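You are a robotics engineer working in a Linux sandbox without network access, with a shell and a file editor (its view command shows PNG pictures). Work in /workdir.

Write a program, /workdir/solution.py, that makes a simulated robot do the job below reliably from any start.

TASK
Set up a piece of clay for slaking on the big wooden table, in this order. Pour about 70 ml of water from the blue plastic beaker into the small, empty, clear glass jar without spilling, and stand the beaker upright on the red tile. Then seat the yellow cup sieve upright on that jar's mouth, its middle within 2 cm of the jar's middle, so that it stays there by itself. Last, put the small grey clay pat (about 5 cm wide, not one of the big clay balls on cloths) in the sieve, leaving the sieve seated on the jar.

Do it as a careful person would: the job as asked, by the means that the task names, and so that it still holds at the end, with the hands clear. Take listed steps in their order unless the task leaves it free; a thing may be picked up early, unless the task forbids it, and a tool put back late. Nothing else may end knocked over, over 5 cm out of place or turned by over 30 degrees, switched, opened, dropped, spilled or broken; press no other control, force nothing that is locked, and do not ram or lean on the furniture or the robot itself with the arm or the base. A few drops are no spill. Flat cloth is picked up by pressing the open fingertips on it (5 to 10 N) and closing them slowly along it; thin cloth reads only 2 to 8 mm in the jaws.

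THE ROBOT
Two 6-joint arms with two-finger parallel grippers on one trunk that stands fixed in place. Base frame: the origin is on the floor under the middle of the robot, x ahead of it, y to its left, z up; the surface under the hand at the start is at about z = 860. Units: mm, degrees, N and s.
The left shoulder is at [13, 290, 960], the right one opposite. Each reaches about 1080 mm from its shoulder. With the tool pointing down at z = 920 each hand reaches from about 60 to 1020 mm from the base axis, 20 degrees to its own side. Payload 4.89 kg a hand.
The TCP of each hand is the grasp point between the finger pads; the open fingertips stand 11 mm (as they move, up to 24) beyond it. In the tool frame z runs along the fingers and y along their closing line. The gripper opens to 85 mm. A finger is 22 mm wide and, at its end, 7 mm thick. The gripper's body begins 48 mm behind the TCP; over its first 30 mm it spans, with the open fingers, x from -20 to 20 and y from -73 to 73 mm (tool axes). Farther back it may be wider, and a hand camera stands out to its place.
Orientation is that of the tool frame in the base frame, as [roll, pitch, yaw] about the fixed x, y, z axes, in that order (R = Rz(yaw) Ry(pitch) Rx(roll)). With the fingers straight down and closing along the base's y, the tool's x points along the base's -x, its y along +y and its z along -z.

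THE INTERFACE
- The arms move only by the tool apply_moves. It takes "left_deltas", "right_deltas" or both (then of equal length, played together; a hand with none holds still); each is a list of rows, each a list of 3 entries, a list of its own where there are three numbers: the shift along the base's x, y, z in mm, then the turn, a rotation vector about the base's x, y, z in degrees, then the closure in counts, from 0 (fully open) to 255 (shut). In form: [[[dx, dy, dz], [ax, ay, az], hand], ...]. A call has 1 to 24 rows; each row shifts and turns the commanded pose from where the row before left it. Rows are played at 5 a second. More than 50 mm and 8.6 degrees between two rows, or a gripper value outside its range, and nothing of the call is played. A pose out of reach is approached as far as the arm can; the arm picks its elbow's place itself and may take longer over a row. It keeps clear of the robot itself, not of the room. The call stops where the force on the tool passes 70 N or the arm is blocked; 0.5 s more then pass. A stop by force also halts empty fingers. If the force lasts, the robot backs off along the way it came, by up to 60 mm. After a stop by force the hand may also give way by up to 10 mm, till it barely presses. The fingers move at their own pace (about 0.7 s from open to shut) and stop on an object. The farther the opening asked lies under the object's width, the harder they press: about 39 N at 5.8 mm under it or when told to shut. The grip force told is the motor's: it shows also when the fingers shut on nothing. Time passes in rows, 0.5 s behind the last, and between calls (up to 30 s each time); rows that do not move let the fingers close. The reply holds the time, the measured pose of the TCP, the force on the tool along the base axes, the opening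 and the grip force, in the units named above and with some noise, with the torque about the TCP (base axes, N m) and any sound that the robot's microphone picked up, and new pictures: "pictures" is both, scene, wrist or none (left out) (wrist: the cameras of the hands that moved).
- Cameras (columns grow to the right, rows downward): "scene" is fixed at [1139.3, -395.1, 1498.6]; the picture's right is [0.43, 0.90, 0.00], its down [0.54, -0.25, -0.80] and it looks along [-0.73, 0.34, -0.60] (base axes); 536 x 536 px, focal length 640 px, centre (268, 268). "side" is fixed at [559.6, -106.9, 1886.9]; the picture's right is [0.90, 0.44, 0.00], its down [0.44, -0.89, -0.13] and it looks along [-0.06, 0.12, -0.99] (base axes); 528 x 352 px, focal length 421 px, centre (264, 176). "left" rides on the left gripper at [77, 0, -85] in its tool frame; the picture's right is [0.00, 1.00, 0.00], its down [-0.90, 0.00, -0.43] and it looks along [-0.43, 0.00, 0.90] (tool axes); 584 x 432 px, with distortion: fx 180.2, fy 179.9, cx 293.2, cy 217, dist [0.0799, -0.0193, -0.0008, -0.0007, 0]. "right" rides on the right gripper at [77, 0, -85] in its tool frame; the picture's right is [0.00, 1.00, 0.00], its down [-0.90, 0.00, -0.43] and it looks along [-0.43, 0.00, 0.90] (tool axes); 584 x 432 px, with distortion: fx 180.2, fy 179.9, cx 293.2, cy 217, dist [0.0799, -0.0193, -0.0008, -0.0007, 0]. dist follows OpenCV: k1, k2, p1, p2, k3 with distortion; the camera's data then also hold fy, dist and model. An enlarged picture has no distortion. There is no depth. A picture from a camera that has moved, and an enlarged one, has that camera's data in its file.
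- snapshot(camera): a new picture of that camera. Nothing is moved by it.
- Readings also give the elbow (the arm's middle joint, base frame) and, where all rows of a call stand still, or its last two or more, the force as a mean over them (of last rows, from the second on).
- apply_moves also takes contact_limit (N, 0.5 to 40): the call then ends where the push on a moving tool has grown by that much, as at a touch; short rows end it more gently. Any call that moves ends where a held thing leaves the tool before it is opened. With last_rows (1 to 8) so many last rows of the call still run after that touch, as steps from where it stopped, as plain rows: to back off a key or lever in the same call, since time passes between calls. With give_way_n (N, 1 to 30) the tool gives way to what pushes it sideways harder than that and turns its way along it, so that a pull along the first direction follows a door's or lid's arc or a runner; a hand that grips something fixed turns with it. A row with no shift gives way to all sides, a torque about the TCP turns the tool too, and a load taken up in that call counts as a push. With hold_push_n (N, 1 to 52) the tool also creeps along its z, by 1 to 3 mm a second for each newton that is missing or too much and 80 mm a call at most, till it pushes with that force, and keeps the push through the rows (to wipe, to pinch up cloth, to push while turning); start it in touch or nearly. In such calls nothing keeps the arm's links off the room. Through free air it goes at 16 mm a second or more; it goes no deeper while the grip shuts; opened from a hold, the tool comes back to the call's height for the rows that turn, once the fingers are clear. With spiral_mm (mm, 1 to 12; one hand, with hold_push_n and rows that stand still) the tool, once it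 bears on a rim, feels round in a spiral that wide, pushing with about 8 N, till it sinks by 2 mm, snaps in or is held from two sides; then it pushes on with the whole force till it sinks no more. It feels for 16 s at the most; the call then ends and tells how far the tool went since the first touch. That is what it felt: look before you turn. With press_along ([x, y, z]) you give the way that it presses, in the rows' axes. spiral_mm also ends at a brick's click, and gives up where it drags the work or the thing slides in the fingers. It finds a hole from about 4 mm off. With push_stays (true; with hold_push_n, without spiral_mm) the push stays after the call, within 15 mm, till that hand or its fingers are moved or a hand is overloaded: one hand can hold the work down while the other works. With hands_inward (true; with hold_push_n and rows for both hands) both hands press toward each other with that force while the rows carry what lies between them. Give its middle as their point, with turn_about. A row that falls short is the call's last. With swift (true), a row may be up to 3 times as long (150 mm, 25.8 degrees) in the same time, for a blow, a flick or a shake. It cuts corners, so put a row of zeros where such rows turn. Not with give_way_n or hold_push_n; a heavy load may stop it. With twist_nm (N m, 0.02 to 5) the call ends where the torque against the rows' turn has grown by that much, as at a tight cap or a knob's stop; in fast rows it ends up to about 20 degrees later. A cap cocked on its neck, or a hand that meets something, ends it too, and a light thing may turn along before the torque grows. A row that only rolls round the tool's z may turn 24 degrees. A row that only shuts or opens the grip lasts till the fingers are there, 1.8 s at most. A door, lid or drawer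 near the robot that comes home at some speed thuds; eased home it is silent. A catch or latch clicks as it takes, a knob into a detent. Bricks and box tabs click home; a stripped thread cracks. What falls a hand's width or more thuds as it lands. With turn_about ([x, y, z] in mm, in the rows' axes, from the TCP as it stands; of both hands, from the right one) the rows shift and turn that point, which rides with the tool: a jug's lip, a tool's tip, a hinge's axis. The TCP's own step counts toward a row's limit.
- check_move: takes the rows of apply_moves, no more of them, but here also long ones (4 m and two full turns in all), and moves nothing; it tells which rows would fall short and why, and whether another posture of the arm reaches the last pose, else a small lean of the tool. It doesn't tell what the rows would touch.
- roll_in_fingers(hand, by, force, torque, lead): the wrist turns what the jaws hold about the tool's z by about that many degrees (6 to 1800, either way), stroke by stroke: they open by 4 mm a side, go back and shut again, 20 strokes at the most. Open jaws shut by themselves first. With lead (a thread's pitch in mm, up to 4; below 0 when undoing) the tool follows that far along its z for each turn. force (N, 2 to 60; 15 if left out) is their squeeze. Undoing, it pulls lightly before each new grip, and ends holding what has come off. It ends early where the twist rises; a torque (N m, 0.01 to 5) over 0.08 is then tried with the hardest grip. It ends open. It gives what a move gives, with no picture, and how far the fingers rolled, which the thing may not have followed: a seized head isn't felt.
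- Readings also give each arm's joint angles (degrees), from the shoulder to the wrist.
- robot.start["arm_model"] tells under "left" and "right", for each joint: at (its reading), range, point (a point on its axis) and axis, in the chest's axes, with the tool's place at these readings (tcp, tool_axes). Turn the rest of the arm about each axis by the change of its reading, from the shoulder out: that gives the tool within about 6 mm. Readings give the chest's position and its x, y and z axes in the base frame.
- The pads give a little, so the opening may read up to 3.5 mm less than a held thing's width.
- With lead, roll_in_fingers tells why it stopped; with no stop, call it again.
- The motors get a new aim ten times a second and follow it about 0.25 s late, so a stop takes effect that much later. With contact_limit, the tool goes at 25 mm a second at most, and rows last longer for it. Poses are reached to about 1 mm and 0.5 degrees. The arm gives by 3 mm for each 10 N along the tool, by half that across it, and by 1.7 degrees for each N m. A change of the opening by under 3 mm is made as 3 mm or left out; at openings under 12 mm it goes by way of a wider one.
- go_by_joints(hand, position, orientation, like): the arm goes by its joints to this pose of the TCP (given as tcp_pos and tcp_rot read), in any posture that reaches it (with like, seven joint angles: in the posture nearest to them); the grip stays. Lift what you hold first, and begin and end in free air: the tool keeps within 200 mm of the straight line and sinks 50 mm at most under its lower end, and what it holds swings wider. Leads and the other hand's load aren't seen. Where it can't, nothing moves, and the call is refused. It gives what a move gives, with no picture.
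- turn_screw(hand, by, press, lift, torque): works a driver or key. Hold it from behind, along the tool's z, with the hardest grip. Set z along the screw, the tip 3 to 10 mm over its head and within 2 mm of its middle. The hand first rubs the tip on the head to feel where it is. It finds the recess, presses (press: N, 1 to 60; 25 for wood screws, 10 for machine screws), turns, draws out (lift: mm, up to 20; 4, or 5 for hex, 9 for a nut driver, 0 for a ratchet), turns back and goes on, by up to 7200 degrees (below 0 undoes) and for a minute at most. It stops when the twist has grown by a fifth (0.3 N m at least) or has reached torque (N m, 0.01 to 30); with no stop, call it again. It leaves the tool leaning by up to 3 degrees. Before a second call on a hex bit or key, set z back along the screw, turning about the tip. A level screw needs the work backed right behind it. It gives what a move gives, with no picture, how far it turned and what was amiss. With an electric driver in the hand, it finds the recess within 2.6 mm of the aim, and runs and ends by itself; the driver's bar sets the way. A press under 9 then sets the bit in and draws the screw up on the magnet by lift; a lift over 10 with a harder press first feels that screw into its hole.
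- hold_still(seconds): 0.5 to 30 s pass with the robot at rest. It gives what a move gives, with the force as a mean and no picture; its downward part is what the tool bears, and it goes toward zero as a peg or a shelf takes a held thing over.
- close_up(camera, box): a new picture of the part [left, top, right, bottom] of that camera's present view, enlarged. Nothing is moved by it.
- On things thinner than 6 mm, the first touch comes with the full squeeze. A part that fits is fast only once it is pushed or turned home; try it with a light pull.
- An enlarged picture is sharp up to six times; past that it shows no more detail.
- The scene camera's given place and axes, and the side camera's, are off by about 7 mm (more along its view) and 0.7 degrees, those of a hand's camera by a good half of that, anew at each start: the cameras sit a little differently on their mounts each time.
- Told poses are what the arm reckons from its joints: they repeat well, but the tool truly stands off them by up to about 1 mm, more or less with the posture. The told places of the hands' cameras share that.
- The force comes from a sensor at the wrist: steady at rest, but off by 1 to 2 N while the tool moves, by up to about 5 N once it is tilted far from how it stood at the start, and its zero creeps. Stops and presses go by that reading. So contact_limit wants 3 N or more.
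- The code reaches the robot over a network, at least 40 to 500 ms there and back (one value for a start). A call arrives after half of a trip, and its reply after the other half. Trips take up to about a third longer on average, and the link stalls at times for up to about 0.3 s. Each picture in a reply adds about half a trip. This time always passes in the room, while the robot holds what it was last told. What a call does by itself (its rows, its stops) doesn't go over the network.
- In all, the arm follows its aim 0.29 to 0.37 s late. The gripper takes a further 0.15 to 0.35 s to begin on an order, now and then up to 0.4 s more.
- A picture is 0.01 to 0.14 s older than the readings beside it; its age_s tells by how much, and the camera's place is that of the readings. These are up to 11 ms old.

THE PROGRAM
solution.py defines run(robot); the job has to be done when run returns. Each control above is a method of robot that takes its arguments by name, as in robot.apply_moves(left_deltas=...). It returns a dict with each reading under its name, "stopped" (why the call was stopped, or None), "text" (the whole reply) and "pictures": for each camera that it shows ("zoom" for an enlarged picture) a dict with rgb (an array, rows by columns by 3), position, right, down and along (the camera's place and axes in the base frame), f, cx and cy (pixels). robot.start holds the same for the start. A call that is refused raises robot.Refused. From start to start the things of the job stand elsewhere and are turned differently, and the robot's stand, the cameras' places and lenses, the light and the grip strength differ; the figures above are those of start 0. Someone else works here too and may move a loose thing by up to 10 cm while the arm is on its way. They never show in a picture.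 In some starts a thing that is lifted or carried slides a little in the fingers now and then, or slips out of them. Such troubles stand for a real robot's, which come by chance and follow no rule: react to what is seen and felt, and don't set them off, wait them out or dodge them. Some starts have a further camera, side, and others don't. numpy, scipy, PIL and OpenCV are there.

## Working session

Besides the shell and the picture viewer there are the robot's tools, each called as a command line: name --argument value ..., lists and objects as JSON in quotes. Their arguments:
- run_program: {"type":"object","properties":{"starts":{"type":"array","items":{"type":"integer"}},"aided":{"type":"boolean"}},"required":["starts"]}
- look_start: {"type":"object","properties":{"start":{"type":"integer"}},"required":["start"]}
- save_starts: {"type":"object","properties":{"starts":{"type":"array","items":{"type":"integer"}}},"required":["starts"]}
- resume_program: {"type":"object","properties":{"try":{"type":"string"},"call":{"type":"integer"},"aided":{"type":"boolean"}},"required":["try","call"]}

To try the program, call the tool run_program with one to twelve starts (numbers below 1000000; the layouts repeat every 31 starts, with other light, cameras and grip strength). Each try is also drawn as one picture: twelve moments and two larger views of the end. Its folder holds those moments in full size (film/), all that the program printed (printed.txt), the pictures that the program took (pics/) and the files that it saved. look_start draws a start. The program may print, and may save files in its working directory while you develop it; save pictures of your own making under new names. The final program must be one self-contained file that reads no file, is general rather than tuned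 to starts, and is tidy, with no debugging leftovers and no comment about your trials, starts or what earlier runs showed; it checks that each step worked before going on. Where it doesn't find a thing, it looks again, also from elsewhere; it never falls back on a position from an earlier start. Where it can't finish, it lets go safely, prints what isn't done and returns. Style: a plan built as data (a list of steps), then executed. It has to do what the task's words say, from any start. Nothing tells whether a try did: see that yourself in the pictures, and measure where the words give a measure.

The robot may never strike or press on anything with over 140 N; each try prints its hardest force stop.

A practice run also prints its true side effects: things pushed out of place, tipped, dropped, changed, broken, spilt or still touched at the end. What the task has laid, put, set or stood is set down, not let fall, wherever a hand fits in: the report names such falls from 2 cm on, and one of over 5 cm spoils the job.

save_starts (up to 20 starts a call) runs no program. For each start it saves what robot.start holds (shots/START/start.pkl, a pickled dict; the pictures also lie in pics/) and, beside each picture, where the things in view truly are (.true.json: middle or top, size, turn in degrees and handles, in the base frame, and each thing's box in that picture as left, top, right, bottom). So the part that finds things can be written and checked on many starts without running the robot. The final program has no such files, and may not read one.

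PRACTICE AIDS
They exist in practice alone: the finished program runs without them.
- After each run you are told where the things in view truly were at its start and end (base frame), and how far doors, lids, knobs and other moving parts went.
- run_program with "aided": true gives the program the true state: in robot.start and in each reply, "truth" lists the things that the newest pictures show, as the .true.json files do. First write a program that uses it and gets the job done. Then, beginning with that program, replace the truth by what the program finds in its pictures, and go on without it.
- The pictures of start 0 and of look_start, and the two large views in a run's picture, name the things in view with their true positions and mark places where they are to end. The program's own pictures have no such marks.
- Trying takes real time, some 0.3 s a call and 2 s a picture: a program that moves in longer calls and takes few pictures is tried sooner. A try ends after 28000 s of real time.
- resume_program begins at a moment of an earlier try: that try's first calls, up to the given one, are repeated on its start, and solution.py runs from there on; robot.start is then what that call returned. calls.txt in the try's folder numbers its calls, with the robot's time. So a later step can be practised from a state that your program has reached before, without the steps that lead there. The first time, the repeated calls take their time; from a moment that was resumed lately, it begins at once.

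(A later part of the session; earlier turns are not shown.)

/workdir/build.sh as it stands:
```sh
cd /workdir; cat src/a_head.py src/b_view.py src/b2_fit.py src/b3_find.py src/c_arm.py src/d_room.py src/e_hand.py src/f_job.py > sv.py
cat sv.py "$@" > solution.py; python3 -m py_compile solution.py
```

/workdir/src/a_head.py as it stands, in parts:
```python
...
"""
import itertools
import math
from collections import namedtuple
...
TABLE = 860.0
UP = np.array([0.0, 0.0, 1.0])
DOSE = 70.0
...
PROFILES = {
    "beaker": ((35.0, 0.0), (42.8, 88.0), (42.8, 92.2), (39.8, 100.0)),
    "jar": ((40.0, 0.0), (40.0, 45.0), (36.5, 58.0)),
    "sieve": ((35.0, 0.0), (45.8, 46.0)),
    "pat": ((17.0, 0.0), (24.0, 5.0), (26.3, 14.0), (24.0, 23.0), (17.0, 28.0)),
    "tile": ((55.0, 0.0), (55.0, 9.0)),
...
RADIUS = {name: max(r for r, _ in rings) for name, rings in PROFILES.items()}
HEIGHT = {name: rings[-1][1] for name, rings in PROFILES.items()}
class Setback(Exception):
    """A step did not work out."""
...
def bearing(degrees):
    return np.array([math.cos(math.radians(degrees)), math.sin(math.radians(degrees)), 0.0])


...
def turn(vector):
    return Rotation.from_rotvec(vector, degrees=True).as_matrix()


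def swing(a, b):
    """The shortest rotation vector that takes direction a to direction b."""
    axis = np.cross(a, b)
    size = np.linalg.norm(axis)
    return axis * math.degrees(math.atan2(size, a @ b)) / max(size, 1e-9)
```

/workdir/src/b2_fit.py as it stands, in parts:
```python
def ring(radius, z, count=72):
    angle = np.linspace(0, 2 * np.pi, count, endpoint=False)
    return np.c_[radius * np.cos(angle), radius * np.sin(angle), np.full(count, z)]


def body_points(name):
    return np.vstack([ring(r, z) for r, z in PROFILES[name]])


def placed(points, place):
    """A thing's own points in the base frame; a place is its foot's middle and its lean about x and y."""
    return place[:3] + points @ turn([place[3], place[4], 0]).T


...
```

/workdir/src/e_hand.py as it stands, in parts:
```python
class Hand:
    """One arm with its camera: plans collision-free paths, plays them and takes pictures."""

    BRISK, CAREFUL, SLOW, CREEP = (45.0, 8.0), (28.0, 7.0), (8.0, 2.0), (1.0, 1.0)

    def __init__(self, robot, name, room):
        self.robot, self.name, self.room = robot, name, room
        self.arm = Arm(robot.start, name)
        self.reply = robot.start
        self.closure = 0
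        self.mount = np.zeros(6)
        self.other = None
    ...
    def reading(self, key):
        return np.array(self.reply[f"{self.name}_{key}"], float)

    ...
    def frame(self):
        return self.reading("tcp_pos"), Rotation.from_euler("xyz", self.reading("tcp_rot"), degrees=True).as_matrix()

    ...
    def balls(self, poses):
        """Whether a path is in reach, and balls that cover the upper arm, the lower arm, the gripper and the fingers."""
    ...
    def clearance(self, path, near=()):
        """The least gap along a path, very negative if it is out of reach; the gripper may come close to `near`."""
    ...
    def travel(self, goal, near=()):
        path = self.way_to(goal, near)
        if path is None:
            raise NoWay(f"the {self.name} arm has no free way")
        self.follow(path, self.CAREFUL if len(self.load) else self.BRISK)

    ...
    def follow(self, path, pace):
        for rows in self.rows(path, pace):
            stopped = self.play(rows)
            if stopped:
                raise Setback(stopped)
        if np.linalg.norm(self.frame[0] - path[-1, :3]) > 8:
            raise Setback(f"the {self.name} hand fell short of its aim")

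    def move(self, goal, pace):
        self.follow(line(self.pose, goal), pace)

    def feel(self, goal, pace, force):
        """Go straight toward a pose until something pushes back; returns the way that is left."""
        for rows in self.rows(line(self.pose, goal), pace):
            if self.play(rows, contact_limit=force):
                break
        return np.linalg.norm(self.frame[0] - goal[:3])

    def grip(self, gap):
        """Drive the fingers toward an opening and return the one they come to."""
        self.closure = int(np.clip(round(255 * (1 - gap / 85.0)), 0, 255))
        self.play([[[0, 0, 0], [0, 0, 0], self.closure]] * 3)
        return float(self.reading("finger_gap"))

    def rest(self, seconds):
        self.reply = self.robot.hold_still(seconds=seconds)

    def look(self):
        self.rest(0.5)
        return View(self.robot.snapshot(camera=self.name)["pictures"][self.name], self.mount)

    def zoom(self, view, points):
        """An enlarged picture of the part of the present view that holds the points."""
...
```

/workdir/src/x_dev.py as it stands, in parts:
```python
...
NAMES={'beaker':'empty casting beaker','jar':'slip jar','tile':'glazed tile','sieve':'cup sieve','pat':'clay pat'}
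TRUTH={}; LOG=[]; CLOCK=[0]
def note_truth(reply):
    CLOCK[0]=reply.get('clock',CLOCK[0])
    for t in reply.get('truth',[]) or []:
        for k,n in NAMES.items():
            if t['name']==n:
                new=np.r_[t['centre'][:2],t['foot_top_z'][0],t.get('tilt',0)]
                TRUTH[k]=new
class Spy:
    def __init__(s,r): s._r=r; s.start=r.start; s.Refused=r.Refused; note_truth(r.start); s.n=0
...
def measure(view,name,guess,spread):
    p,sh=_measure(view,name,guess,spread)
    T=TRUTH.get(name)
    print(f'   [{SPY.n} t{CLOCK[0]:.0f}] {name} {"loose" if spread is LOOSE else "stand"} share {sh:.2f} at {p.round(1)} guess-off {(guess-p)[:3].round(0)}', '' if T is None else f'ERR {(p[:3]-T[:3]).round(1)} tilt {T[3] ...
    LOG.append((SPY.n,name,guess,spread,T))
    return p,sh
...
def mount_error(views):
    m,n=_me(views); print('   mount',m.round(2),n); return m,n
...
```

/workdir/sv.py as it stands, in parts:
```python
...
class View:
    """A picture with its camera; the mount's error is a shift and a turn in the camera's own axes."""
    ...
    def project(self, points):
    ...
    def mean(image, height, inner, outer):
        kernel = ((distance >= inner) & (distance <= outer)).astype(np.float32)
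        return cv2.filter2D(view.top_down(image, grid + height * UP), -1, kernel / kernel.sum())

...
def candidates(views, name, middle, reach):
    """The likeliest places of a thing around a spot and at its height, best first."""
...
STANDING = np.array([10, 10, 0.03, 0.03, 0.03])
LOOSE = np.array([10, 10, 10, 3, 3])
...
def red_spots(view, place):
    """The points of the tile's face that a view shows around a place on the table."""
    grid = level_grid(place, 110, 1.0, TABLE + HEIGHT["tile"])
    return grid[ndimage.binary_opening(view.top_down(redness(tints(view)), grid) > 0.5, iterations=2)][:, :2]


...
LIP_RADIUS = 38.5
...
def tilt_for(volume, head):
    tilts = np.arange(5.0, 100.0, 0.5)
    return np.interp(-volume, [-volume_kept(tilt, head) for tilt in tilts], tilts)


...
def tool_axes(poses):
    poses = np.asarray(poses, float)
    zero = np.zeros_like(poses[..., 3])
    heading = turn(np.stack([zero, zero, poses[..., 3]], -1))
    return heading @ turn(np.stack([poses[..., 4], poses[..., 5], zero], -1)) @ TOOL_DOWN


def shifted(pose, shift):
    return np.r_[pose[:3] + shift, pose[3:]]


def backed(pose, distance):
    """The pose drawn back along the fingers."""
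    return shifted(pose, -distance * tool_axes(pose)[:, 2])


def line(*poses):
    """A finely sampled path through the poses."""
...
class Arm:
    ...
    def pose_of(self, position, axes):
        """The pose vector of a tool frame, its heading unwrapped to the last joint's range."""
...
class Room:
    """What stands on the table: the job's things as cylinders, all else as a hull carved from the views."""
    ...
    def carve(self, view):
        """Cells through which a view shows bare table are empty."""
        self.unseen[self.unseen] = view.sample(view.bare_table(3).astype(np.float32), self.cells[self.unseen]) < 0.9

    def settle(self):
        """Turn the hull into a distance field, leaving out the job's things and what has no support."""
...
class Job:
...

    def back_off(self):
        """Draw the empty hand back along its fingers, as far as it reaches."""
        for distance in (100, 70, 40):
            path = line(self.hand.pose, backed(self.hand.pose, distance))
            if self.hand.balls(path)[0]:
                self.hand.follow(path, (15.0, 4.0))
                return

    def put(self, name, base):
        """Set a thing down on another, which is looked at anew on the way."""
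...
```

```bash
cd /workdir && cat > src/f_job.py <<'E'


# -------------------------------------------------------------------------------------------- the job

# Poses of the right hand as (x, y, z, heading, pitch); the left hand uses their mirror images.
PARKING = (468, -610, 1230, 160, 0)
SWEEP = ((470, -470, 1230, 180, 0), (380, -30, 1200, 180, 0), (600, -130, 1180, 270, 0),
         (700, -100, 1150, 180, 15), (600, 20, 1150, 90, 0))
HEADINGS = range(0, 360, 15)

# ways: (cost, the point of the thing aimed at, how far the TCP stays behind it, roll, pitch)
# opening: on the way in; widths: what the jaws read on the thing; release: by how much they open to let go
# tips: by how much the thing may be tipped when it is put down
Grip = namedtuple("Grip", "ways opening widths release tips")
GRIPS = {
    "beaker": Grip([(0, (-8, 0, 64), 0, 0, -50)], 85, (66, 82), 20, (0,)),
    "sieve": Grip([(0, (0, side * 44.5, 48), 0, -side * 13.2, 0) for side in (1, -1)], 36, (1.2, 9), 26, (0,)),
    "pat": Grip([(abs(pitch) / 3, (0, 0, 14), 15, 0, pitch) for pitch in (10, -10, 22, -22)],
                80, (42, 60), 5, (0, 12, -12)),
}
# The height of a thing's foot over the foot of what bears it.
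SEATS = {"tile": 9.0, "jar": 58.0, "sieve": 4.0}
# Open fingers wedge in the sieve's cone unless they let go of the pat this far over the mesh.
PAT_CLEARANCE = 26.0
# A pour is stopped with the water this high over the lip, and accepted this far short of the dose.
POUR_HEAD = 3.8
DOSE_SLACK = 7.0


class Job:
    def __init__(self, robot):
        self.room = Room()
        self.places = self.room.places
        self.hand, self.idle = Hand(robot, "right", self.room), Hand(robot, "left", self.room)
        self.hand.other, self.idle.other = self.idle, self.hand
        for hand in (self.hand, self.idle):
            self.room.carve(View(robot.start["pictures"][hand.name], hand.mount))
        self.room.settle()
        self.view = None
        self.held = self.hold = self.origin = None
        self.water = self.water_at_first = None

    # Looking

    def sweep(self):
        """Park the idle arm, look over the whole table and calibrate the working hand's camera on its grain."""
        def go(hand, x, y, z, heading, pitch):
            hand.travel(hand.arm.pose([x, y * hand.arm.side, z], heading * hand.arm.side, 0, pitch))

        go(self.idle, *PARKING)
        views = []
        for station in SWEEP:
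            go(self.hand, *station)
            views.append(self.hand.look())
        self.hand.mount, matches = mount_error(views)
        if matches < 100:
            raise Setback("the table's grain does not show")
        for view in views:
            self.room.carve(view)
        self.room.settle()
        return views

    def survey(self):
        views = self.sweep()
        for name in PROFILES:
            self.search(name, views)
        self.room.settle()

    def search(self, name, views):
        """Try the likeliest places on the whole table."""
        if not any(self.inspect(name, guess) for guess in candidates(views, name, np.array([560, 0, TABLE]), 460)):
            raise Setback(f"the {name} is not to be seen")

    def find(self, name):
        """Find a thing anew: where it was, on the table around there, or anywhere."""
        place = self.places[name]
        if self.inspect(name, place) or place[2] > TABLE + 2 and self.inspect(name, np.r_[place[:2], TABLE, 0, 0]):
            return
        if self.held:
            self.put_back()
        self.search(name, self.sweep())
        raise Setback(f"the {name} had gone from its place")

    def inspect(self, name, guess):
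        """Look for a thing near a guess from close by, from up to three sides."""
        middle = guess[:3] + HEIGHT[name] * UP
        leans = [self.upright_lean()] if self.held else [(0, 0), (0, 15), (0, 30)]
        options = [(abs(lean[1]) / 3 + cost, self.hand.arm.pose_of(middle - axes @ aim, axes)[None], heading)
                   for lean in leans for heading in HEADINGS for axes in [tool_axes([0, 0, 0, heading, *lean])]
                   for cost, aim in ((0, (35, 0, 220)), (8, (35, 80, 180)), (8, (35, -80, 180)))]
        for attempt in range(3):
            try:
                path, used = self.hand.choose(options)
            except NoWay:
                if attempt:
                    break
                raise
            self.hand.travel(path[0])
            if self.spot(name, guess):
                return True
            options = [option for option in options if bearing(option[2]) @ bearing(used) < 0.8]
        return False

    def spot(self, name, guess):
        """Whether the camera shows the thing near a guess from where it is; if so, its place is noted."""
        view = self.hand.look()
        for rough in candidates([view], name, guess[:3], 140):
            self.view = self.close_up(view, name, rough)
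            place, share = measure(self.view, name, rough, STANDING)
            if share > 0.6:
                self.places[name] = place
                return True
        return False

    def close_up(self, view, name, place):
        margin = 14 if self.held == name else 25
        return self.hand.zoom(view, placed(np.vstack([ring(r + margin, z) for r, z in PROFILES[name]]), place))

    def still_there(self, name):
        """Whether what shows of a thing beside the held one is where it was last seen."""
        view, place = self.hand.look(), self.places[name]
        cover = cv2.convexHull(view.project(placed(body_points(self.held), self.held_place())).astype(np.float32))
        rim = view.project(placed(ring(RADIUS[name], HEIGHT[name]), place))
        shown = np.mean([cv2.pointPolygonTest(cover, pixel, False) < 0 for pixel in rim.tolist()])
        if shown < 0.3:
            return True
        seen, share = measure(self.close_up(view, name, place), name, place, STANDING)
        return share > 0.3 * shown and np.linalg.norm(seen - place) < 5

    # Holding

    def held_place(self):
        position, axes = self.hand.frame
        return np.r_[position + axes @ self.hold[0], swing(UP, axes @ self.hold[1])[:2]]

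    def note_hold(self, place):
        """Remember how the held thing sits in the tool, and cover it with balls for the path planning."""
        position, axes = self.hand.frame
        self.hold = (place[:3] - position) @ axes, turn([*place[3:5], 0])[:, 2] @ axes
        radii, heights = np.transpose(PROFILES[self.held])
        shell = np.vstack([ring(np.interp(z, heights, radii) - 4, z, 12) for z in np.linspace(6, heights[-1] - 6, 4)])
        self.hand.load = np.c_[(placed(shell, place) - position) @ axes, np.full(len(shell), 8.0)]

    def drop_hold(self, foot):
        self.places[self.held] = np.r_[foot, 0, 0]
        self.held, self.hand.load = None, np.zeros((0, 4))

    def check_hold(self):
        """Make sure that the thing is still held, and measure how it sits in the fingers by now."""
        place, share = self.held_place(), 0.0
        if self.held == "beaker":
            place, share, self.water = gauge(self.close_up(self.hand.look(), "beaker", place), place)
        elif self.held == "sieve":
            place, share = measure(self.close_up(self.hand.look(), "sieve", place), "sieve", place, LOOSE)
        low, high = GRIPS[self.held].widths
        if share > 0.55:
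            self.note_hold(place)
        elif not low < self.hand.reading("finger_gap") < high:
            name = self.held
            self.drop_hold(np.r_[self.held_place()[:2], TABLE])
            raise Setback(f"the {name} is not in the fingers")

    def upright_lean(self):
        """The tool's roll and pitch at which the held thing is upright."""
        position, axes = self.hand.frame
        return self.hand.arm.pose_of(position, turn(swing(axes @ self.hold[1], UP)) @ axes)[4:]

    # Picking up and putting down

    def take(self, name):
        """Pick a thing up, looking at it anew on the way in."""
        if self.held == name:
            return
        hand, grip = self.hand, GRIPS[name]

        def grasp(heading, way):
            _, point, behind, roll, pitch = way
            aim = self.places[name][:3] + turn(heading * UP) @ point
            return backed(hand.arm.pose(aim, heading, roll, pitch), behind)

        def approach(heading, way):
            pose = grasp(heading, way)
            return line(backed(pose, 100), pose, shifted(pose, 50 * UP))

        def close_in():
            path, choice = hand.choose([(way[0], approach(heading, way), (heading, way))
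                                        for way in grip.ways for heading in HEADINGS], [name])
            hand.travel(path[0])
            for distance in (45, 30):
                expected = self.places[name]
                if not self.spot(name, expected):
                    hand.back_off()
                    self.find(name)
                    return False
                if np.linalg.norm(self.places[name] - expected) > 12:
                    hand.back_off()
                    return False
                hand.move(backed(grasp(*choice), distance), hand.SLOW)
            if hand.feel(grasp(*choice), hand.SLOW, 10) > 4:
                raise Setback(f"the fingers met something on the way to the {name}")
            return True

        hand.grip(grip.opening)
        if not any(close_in() for _ in range(5)):
            raise Setback(f"the {name} does not stay where it was seen")
        hand.grip(0)
        self.held, self.origin = name, self.places.pop(name)
        self.note_hold(self.origin)
        hand.move(shifted(hand.pose, 30 * UP), hand.SLOW)
        self.check_hold()

    def set_down(self, foot, base=None):
        """Lower the held thing until it stands on a spot, let go and draw back."""
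        hand, name, grip = self.hand, self.held, GRIPS[self.held]
        near = [base, "jar"] if base == "sieve" else [base]
        middle = foot + (HEIGHT[name] / 2 + (PAT_CLEARANCE if base == "sieve" else 0)) * UP

        def seated(heading, tip, lean):
            axes = tool_axes([0, 0, 0, heading, lean[0], lean[1] + tip])
            return hand.arm.pose_of(middle - axes @ (self.hold[0] + self.hold[1] * HEIGHT[name] / 2), axes)

        def descent(heading, tip, lean):
            pose = seated(heading, tip, lean)
            return line(shifted(pose, 55 * UP), pose, backed(pose, 70))

        lean = self.upright_lean()
        path, choice = hand.choose([(abs(tip) / 2, descent(heading, tip, lean), (heading, tip))
                                    for tip in grip.tips for heading in HEADINGS], near)
        hand.travel(path[0], near)
        if base and not self.still_there(base):
            raise Setback(f"the {base} has moved")
        self.check_hold()
        goal = seated(*choice, self.upright_lean())
        hand.move(shifted(goal, 25 * UP), hand.SLOW)
        if base == "sieve":
            off = hand.feel(goal, hand.GENTLE, 4)
        else:
            off = hand.feel(shifted(goal, 5 * UP), hand.GENTLE, 4)
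            off = off + 5 if off > 2 else hand.feel(shifted(goal, -6 * UP), hand.CREEP, 3) - 6
        if not -5 < off < 15:
            hand.move(path[0], hand.SLOW)
            raise Setback(f"the {name} does not come to rest where it should")
        opening = min(hand.reading("finger_gap") + grip.release, 85)
        for _ in range(3):
            if hand.grip(opening) > opening - 1.5:
                break
            hand.grip(0)
            hand.move(shifted(hand.pose, 4 * UP), hand.GENTLE)
        self.drop_hold(foot)
        hand.back_off()

    def put_back(self):
        self.set_down(self.origin[:3])

    def rests_on(self, name, base):
        """Whether a fresh look shows the one thing seated on the other."""
        seat = self.places[base] + np.r_[SEATS[base] * UP, 0, 0]
        if self.held or np.linalg.norm((self.places[name] - seat)[:2]) > 40:
            return False
        if name == "pat":
            return self.inspect(base, self.places[base]) and pat_share(self.view, self.places[base]) > 0.55
        if not self.inspect(name, seat):
            return False
        if name == "beaker":
            spread = np.linalg.norm(red_spots(self.view, self.places[name]) - self.places[name][:2], axis=1)
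            return len(spread) > 100 and np.percentile(spread, 99) < 78
        return np.linalg.norm((self.places[name] - seat)[:2]) < 10

    def stack(self, name, base):
        """Set one thing on another, unless it is there, and see that it stays."""
        if self.rests_on(name, base):
            return
        self.take(name)
        self.find(base)
        self.set_down(self.places[base][:3] + SEATS[base] * UP, base)
        if not self.rests_on(name, base):
            raise Setback(f"the {name} does not rest on the {base}")

    # Pouring

    def pouring_path(self, heading, skew, first, last, step=2.0):
        """Poses that tilt the beaker about its lip, held low over the jar's middle; skew turns the way it tips."""
        upright = tool_axes([0, 0, 0, heading, *self.upright_lean()])
        toward = bearing(heading + skew)
        lip = self.hold[0] + (HEIGHT["beaker"] * UP + LIP_RADIUS * toward) @ upright
        poses = []
        for tilt in np.linspace(first, last, math.ceil(abs(last - first) / step) + 1):
            angle = math.radians(tilt)
            foot_clears = HEIGHT["beaker"] * math.cos(angle) + 5 * math.sin(angle)
            wall_clears = 40.5 / math.tan(max(angle - 0.05, 0.01))
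            height = HEIGHT["jar"] + max(min(foot_clears, wall_clears), 0) + 8
            axes = turn(np.cross(UP, toward) * tilt) @ upright
            poses.append(self.hand.arm.pose_of(self.places["jar"][:3] + height * UP + 4 * toward - axes @ lip, axes))
        return np.array(poses)

    def tip_out(self, keep):
        """Pour into the jar until the beaker keeps only so much."""
        hand = self.hand
        self.find("jar")
        last = tilt_for(keep, POUR_HEAD)
        ready = tilt_for(self.water, 0) - 12
        path, choice = hand.choose([(abs(skew) / 2, self.pouring_path(heading, skew, 0, last + 3, 12), (heading, skew))
                                    for skew in (0, 25, -25, 50, -50) for heading in range(0, 360, 10)], ["jar"])
        hand.travel(shifted(path[0], 15 * UP), ["jar"])
        self.check_hold()
        hand.follow(line(hand.pose, *self.pouring_path(*choice, 0, ready)), hand.CAREFUL)
        in_place = self.still_there("jar")
        if in_place:
            hand.follow(self.pouring_path(*choice, ready, last), hand.POURING)
            hand.rest(2.0)
            hand.follow(self.pouring_path(*choice, last, ready), hand.CAREFUL)
        path = self.pouring_path(*choice, ready, 0)
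        hand.follow(line(*path, shifted(path[-1], 15 * UP)), hand.CAREFUL)
        hand.rest(1.5)

    def pour(self):
        """Pour, gauge by the beaker's level what has gone, and top up if that is too little."""
        self.take("beaker")
        for _ in range(4):
            self.check_hold()
            if self.water is None:
                self.hand.move(shifted(self.hand.pose, 30 * UP), self.hand.SLOW)
                raise Setback("the water line in the beaker does not show")
            self.water_at_first = self.water_at_first or self.water
            keep = self.water_at_first - DOSE
            if self.water < keep + DOSE_SLACK:
                return
            self.tip_out(keep)
        raise Setback("too little water has gone into the jar")

    # Recovering

    def recover(self, swap):
        """Bring the hand clear after a setback, and change hands if this one cannot reach."""
        hand = self.hand
        if self.held:
            hand.rest(1.0)
            with contextlib.suppress(Setback):
                self.check_hold()
        if self.held:
            position, heading = hand.pose[:3], hand.pose[3]
            hand.move(np.r_[position[:2], max(position[2], TABLE + 190), heading, self.upright_lean()], hand.SLOW)
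        elif hand.pose[2] < TABLE + 180:
            hand.grip(max(hand.reading("finger_gap"), 30))
            hand.back_off()
        if swap:
            self.let_go()
            self.hand, self.idle = self.idle, self.hand
            self.sweep()

    def let_go(self):
        if self.held:
            self.put_back()


Step = namedtuple("Step", "aim action things")
PLAN = [
    Step("find the things on the table", Job.survey, ()),
    Step("pour 70 ml into the jar", Job.pour, ()),
    Step("stand the beaker on the tile", Job.stack, ("beaker", "tile")),
    Step("seat the sieve on the jar", Job.stack, ("sieve", "jar")),
    Step("put the pat in the sieve", Job.stack, ("pat", "sieve")),
    Step("see that the sieve still sits on the jar", Job.stack, ("sieve", "jar")),
    Step("see that the beaker still stands on the tile", Job.stack, ("beaker", "tile")),
]
ATTEMPTS = 6


def carry_out(job, step, failures):
    """Try a step until it has checked out; returns whether it did."""
    for _ in range(ATTEMPTS):
        try:
            step.action(job, *step.things)
            return True
        except failures as setback:
            print(f"Could not yet {step.aim}: {setback}")
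            with contextlib.suppress(*failures):
                job.recover(swap=isinstance(setback, NoWay))
    return False


def run(robot):
    job, failures = Job(robot), (Setback, robot.Refused)
    for index, step in enumerate(PLAN):
        if not carry_out(job, step, failures):
            with contextlib.suppress(*failures):
                job.let_go()
            print("Not done:", "; ".join(left.aim for left in PLAN[index:]))
            return
    print(f"Done, with about {job.water_at_first - job.water:.0f} ml in the jar.")
E
python3 - <<'E'
p='/workdir/src/e_hand.py'; s=open(p).read()
s=s.replace("    BRISK, CAREFUL, SLOW, CREEP = (45.0, 8.0), (28.0, 7.0), (8.0, 2.0), (1.0, 1.0)","    # Paces, as the most that a row shifts and turns.\n    BRISK, CAREFUL, POURING = (45.0, 8.0), (28.0, 7.0), (20.0, 3.0)\n    SLOW, GENTLE, CREEP = (10.0, 3.0), (2.5, 1.0), (1.0, 1.0)")
s=s.replace('''    def grip(self, gap):''','''    def back_off(self):
        """Draw the empty hand back along its fingers, as far as it reaches."""
        for distance in (100, 70, 40):
            path = line(self.pose, backed(self.pose, distance))
            if self.balls(path)[0]:
                self.follow(path, self.SLOW)
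                return

    def grip(self, gap):''')
s=s.replace("np.linalg.norm(self.frame[0] - goal[:3])\n\n    def back","np.linalg.norm(self.frame[0] - goal[:3])\n\n    def back")
open(p,'w').write(s)
p='/workdir/src/a_head.py'; s=open(p).read()
s=s.replace("import itertools\n","import contextlib\nimport itertools\n")
open(p,'w').write(s)
p='/workdir/src/x_dev.py'; s=open(p).read()
s+='''
_gauge=gauge
def gauge(view,guess):
    p,sh,w=_gauge(view,guess); T=TRUTH.get('beaker')
    print(f'   [{SPY.n}] GAUGE {p.round(1)} share {sh:.2f} water {w if w is None else round(w,1)} moved-in-hand {(p-guess).round(1)} truth {T}'); return p,sh,w
_ps=pat_share
def pat_share(v,s):
    r=_ps(v,s); print('   pat share',round(r,2)); return r
def traced(cls,k):
    f=getattr(cls,k)
    def g(s,*a,**kw):
        print(f' > {k}',[x if isinstance(x,str) else np.round(x,1) for x in a if isinstance(x,(str,float)) ],f'[{SPY.n} t{CLOCK[0]:.0f} real {time.time()-T0:.0f}]')
        r=f(s,*a,**kw)
        if isinstance(r,(bool,np.bool_)): print(f' < {k}',r)
        return r
    setattr(cls,k,g)
for k in ('sweep','take','set_down','rests_on','still_there','tip_out','recover','find','search'): traced(Job,k)
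_choose=Hand.choose
def choose(s,options,near=()):
    p,l=_choose(s,options,near); print('   choose',s.name,l,'gap',round(s.clearance(p,near)),p[0].round(0)); return p,l
Hand.choose=choose
_run=run
def run(robot):
    global SPY,T0
    np.set_printoptions(suppress=True,linewidth=200,legacy='1.25')
    SPY=Spy(robot); T0=time.time()
    try: _run(SPY)
    finally:
        pickle.dump(LOG,open('log.pkl','wb')); print('real',round(time.time()-T0))
'''
s=s.replace("""                new=np.r_[t['centre'][:2],t['foot_top_z'][0],t.get('tilt',0)]
""","""                new=np.r_[t['centre'][:2],t['foot_top_z'][0],t.get('tilt',0)]
                if k in TRUTH and k!=HELD() and np.linalg.norm(new[:2]-TRUTH[k][:2])>8: print('   !!! MOVED',k,TRUTH[k],'->',new)
""").replace("TRUTH={};","JOB=[]\ndef HELD(): return JOB[0].held if JOB else None\n_init=Job.__init__\ndef init(s,r): JOB[:]=[s]; s.held=None; _init(s,r)\nJob.__init__=init\nTRUTH={};")
s=s.replace("LOG.append((SPY.n,name,guess,spread,T))","LOG.append((SPY.n,name,guess,spread,T,JOB[0].hand.mount,view.told[0],view.focal[0],p,sh))")
open(p,'w').write(s)
E
cat > src/x_nopour.py <<'E'
def _tip(self,keep):
    hand=self.hand; self.find("jar"); last=tilt_for(keep,POUR_HEAD); ready=tilt_for(self.water,0)-12
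    path, choice = hand.choose([(abs(skew) / 2, self.pouring_path(heading, skew, 0, last + 3, 12), (heading, skew))
                                for skew in (0, 25, -25, 50, -50) for heading in range(0, 360, 10)], ["jar"])
    print('   V0',self.water,'ready',ready,'last',last)
    self.water_at_first+=70
Job.tip_out=_tip
E
sh build.sh src/x_dev.py src/x_nopour.py
```

```text
(no output)
```

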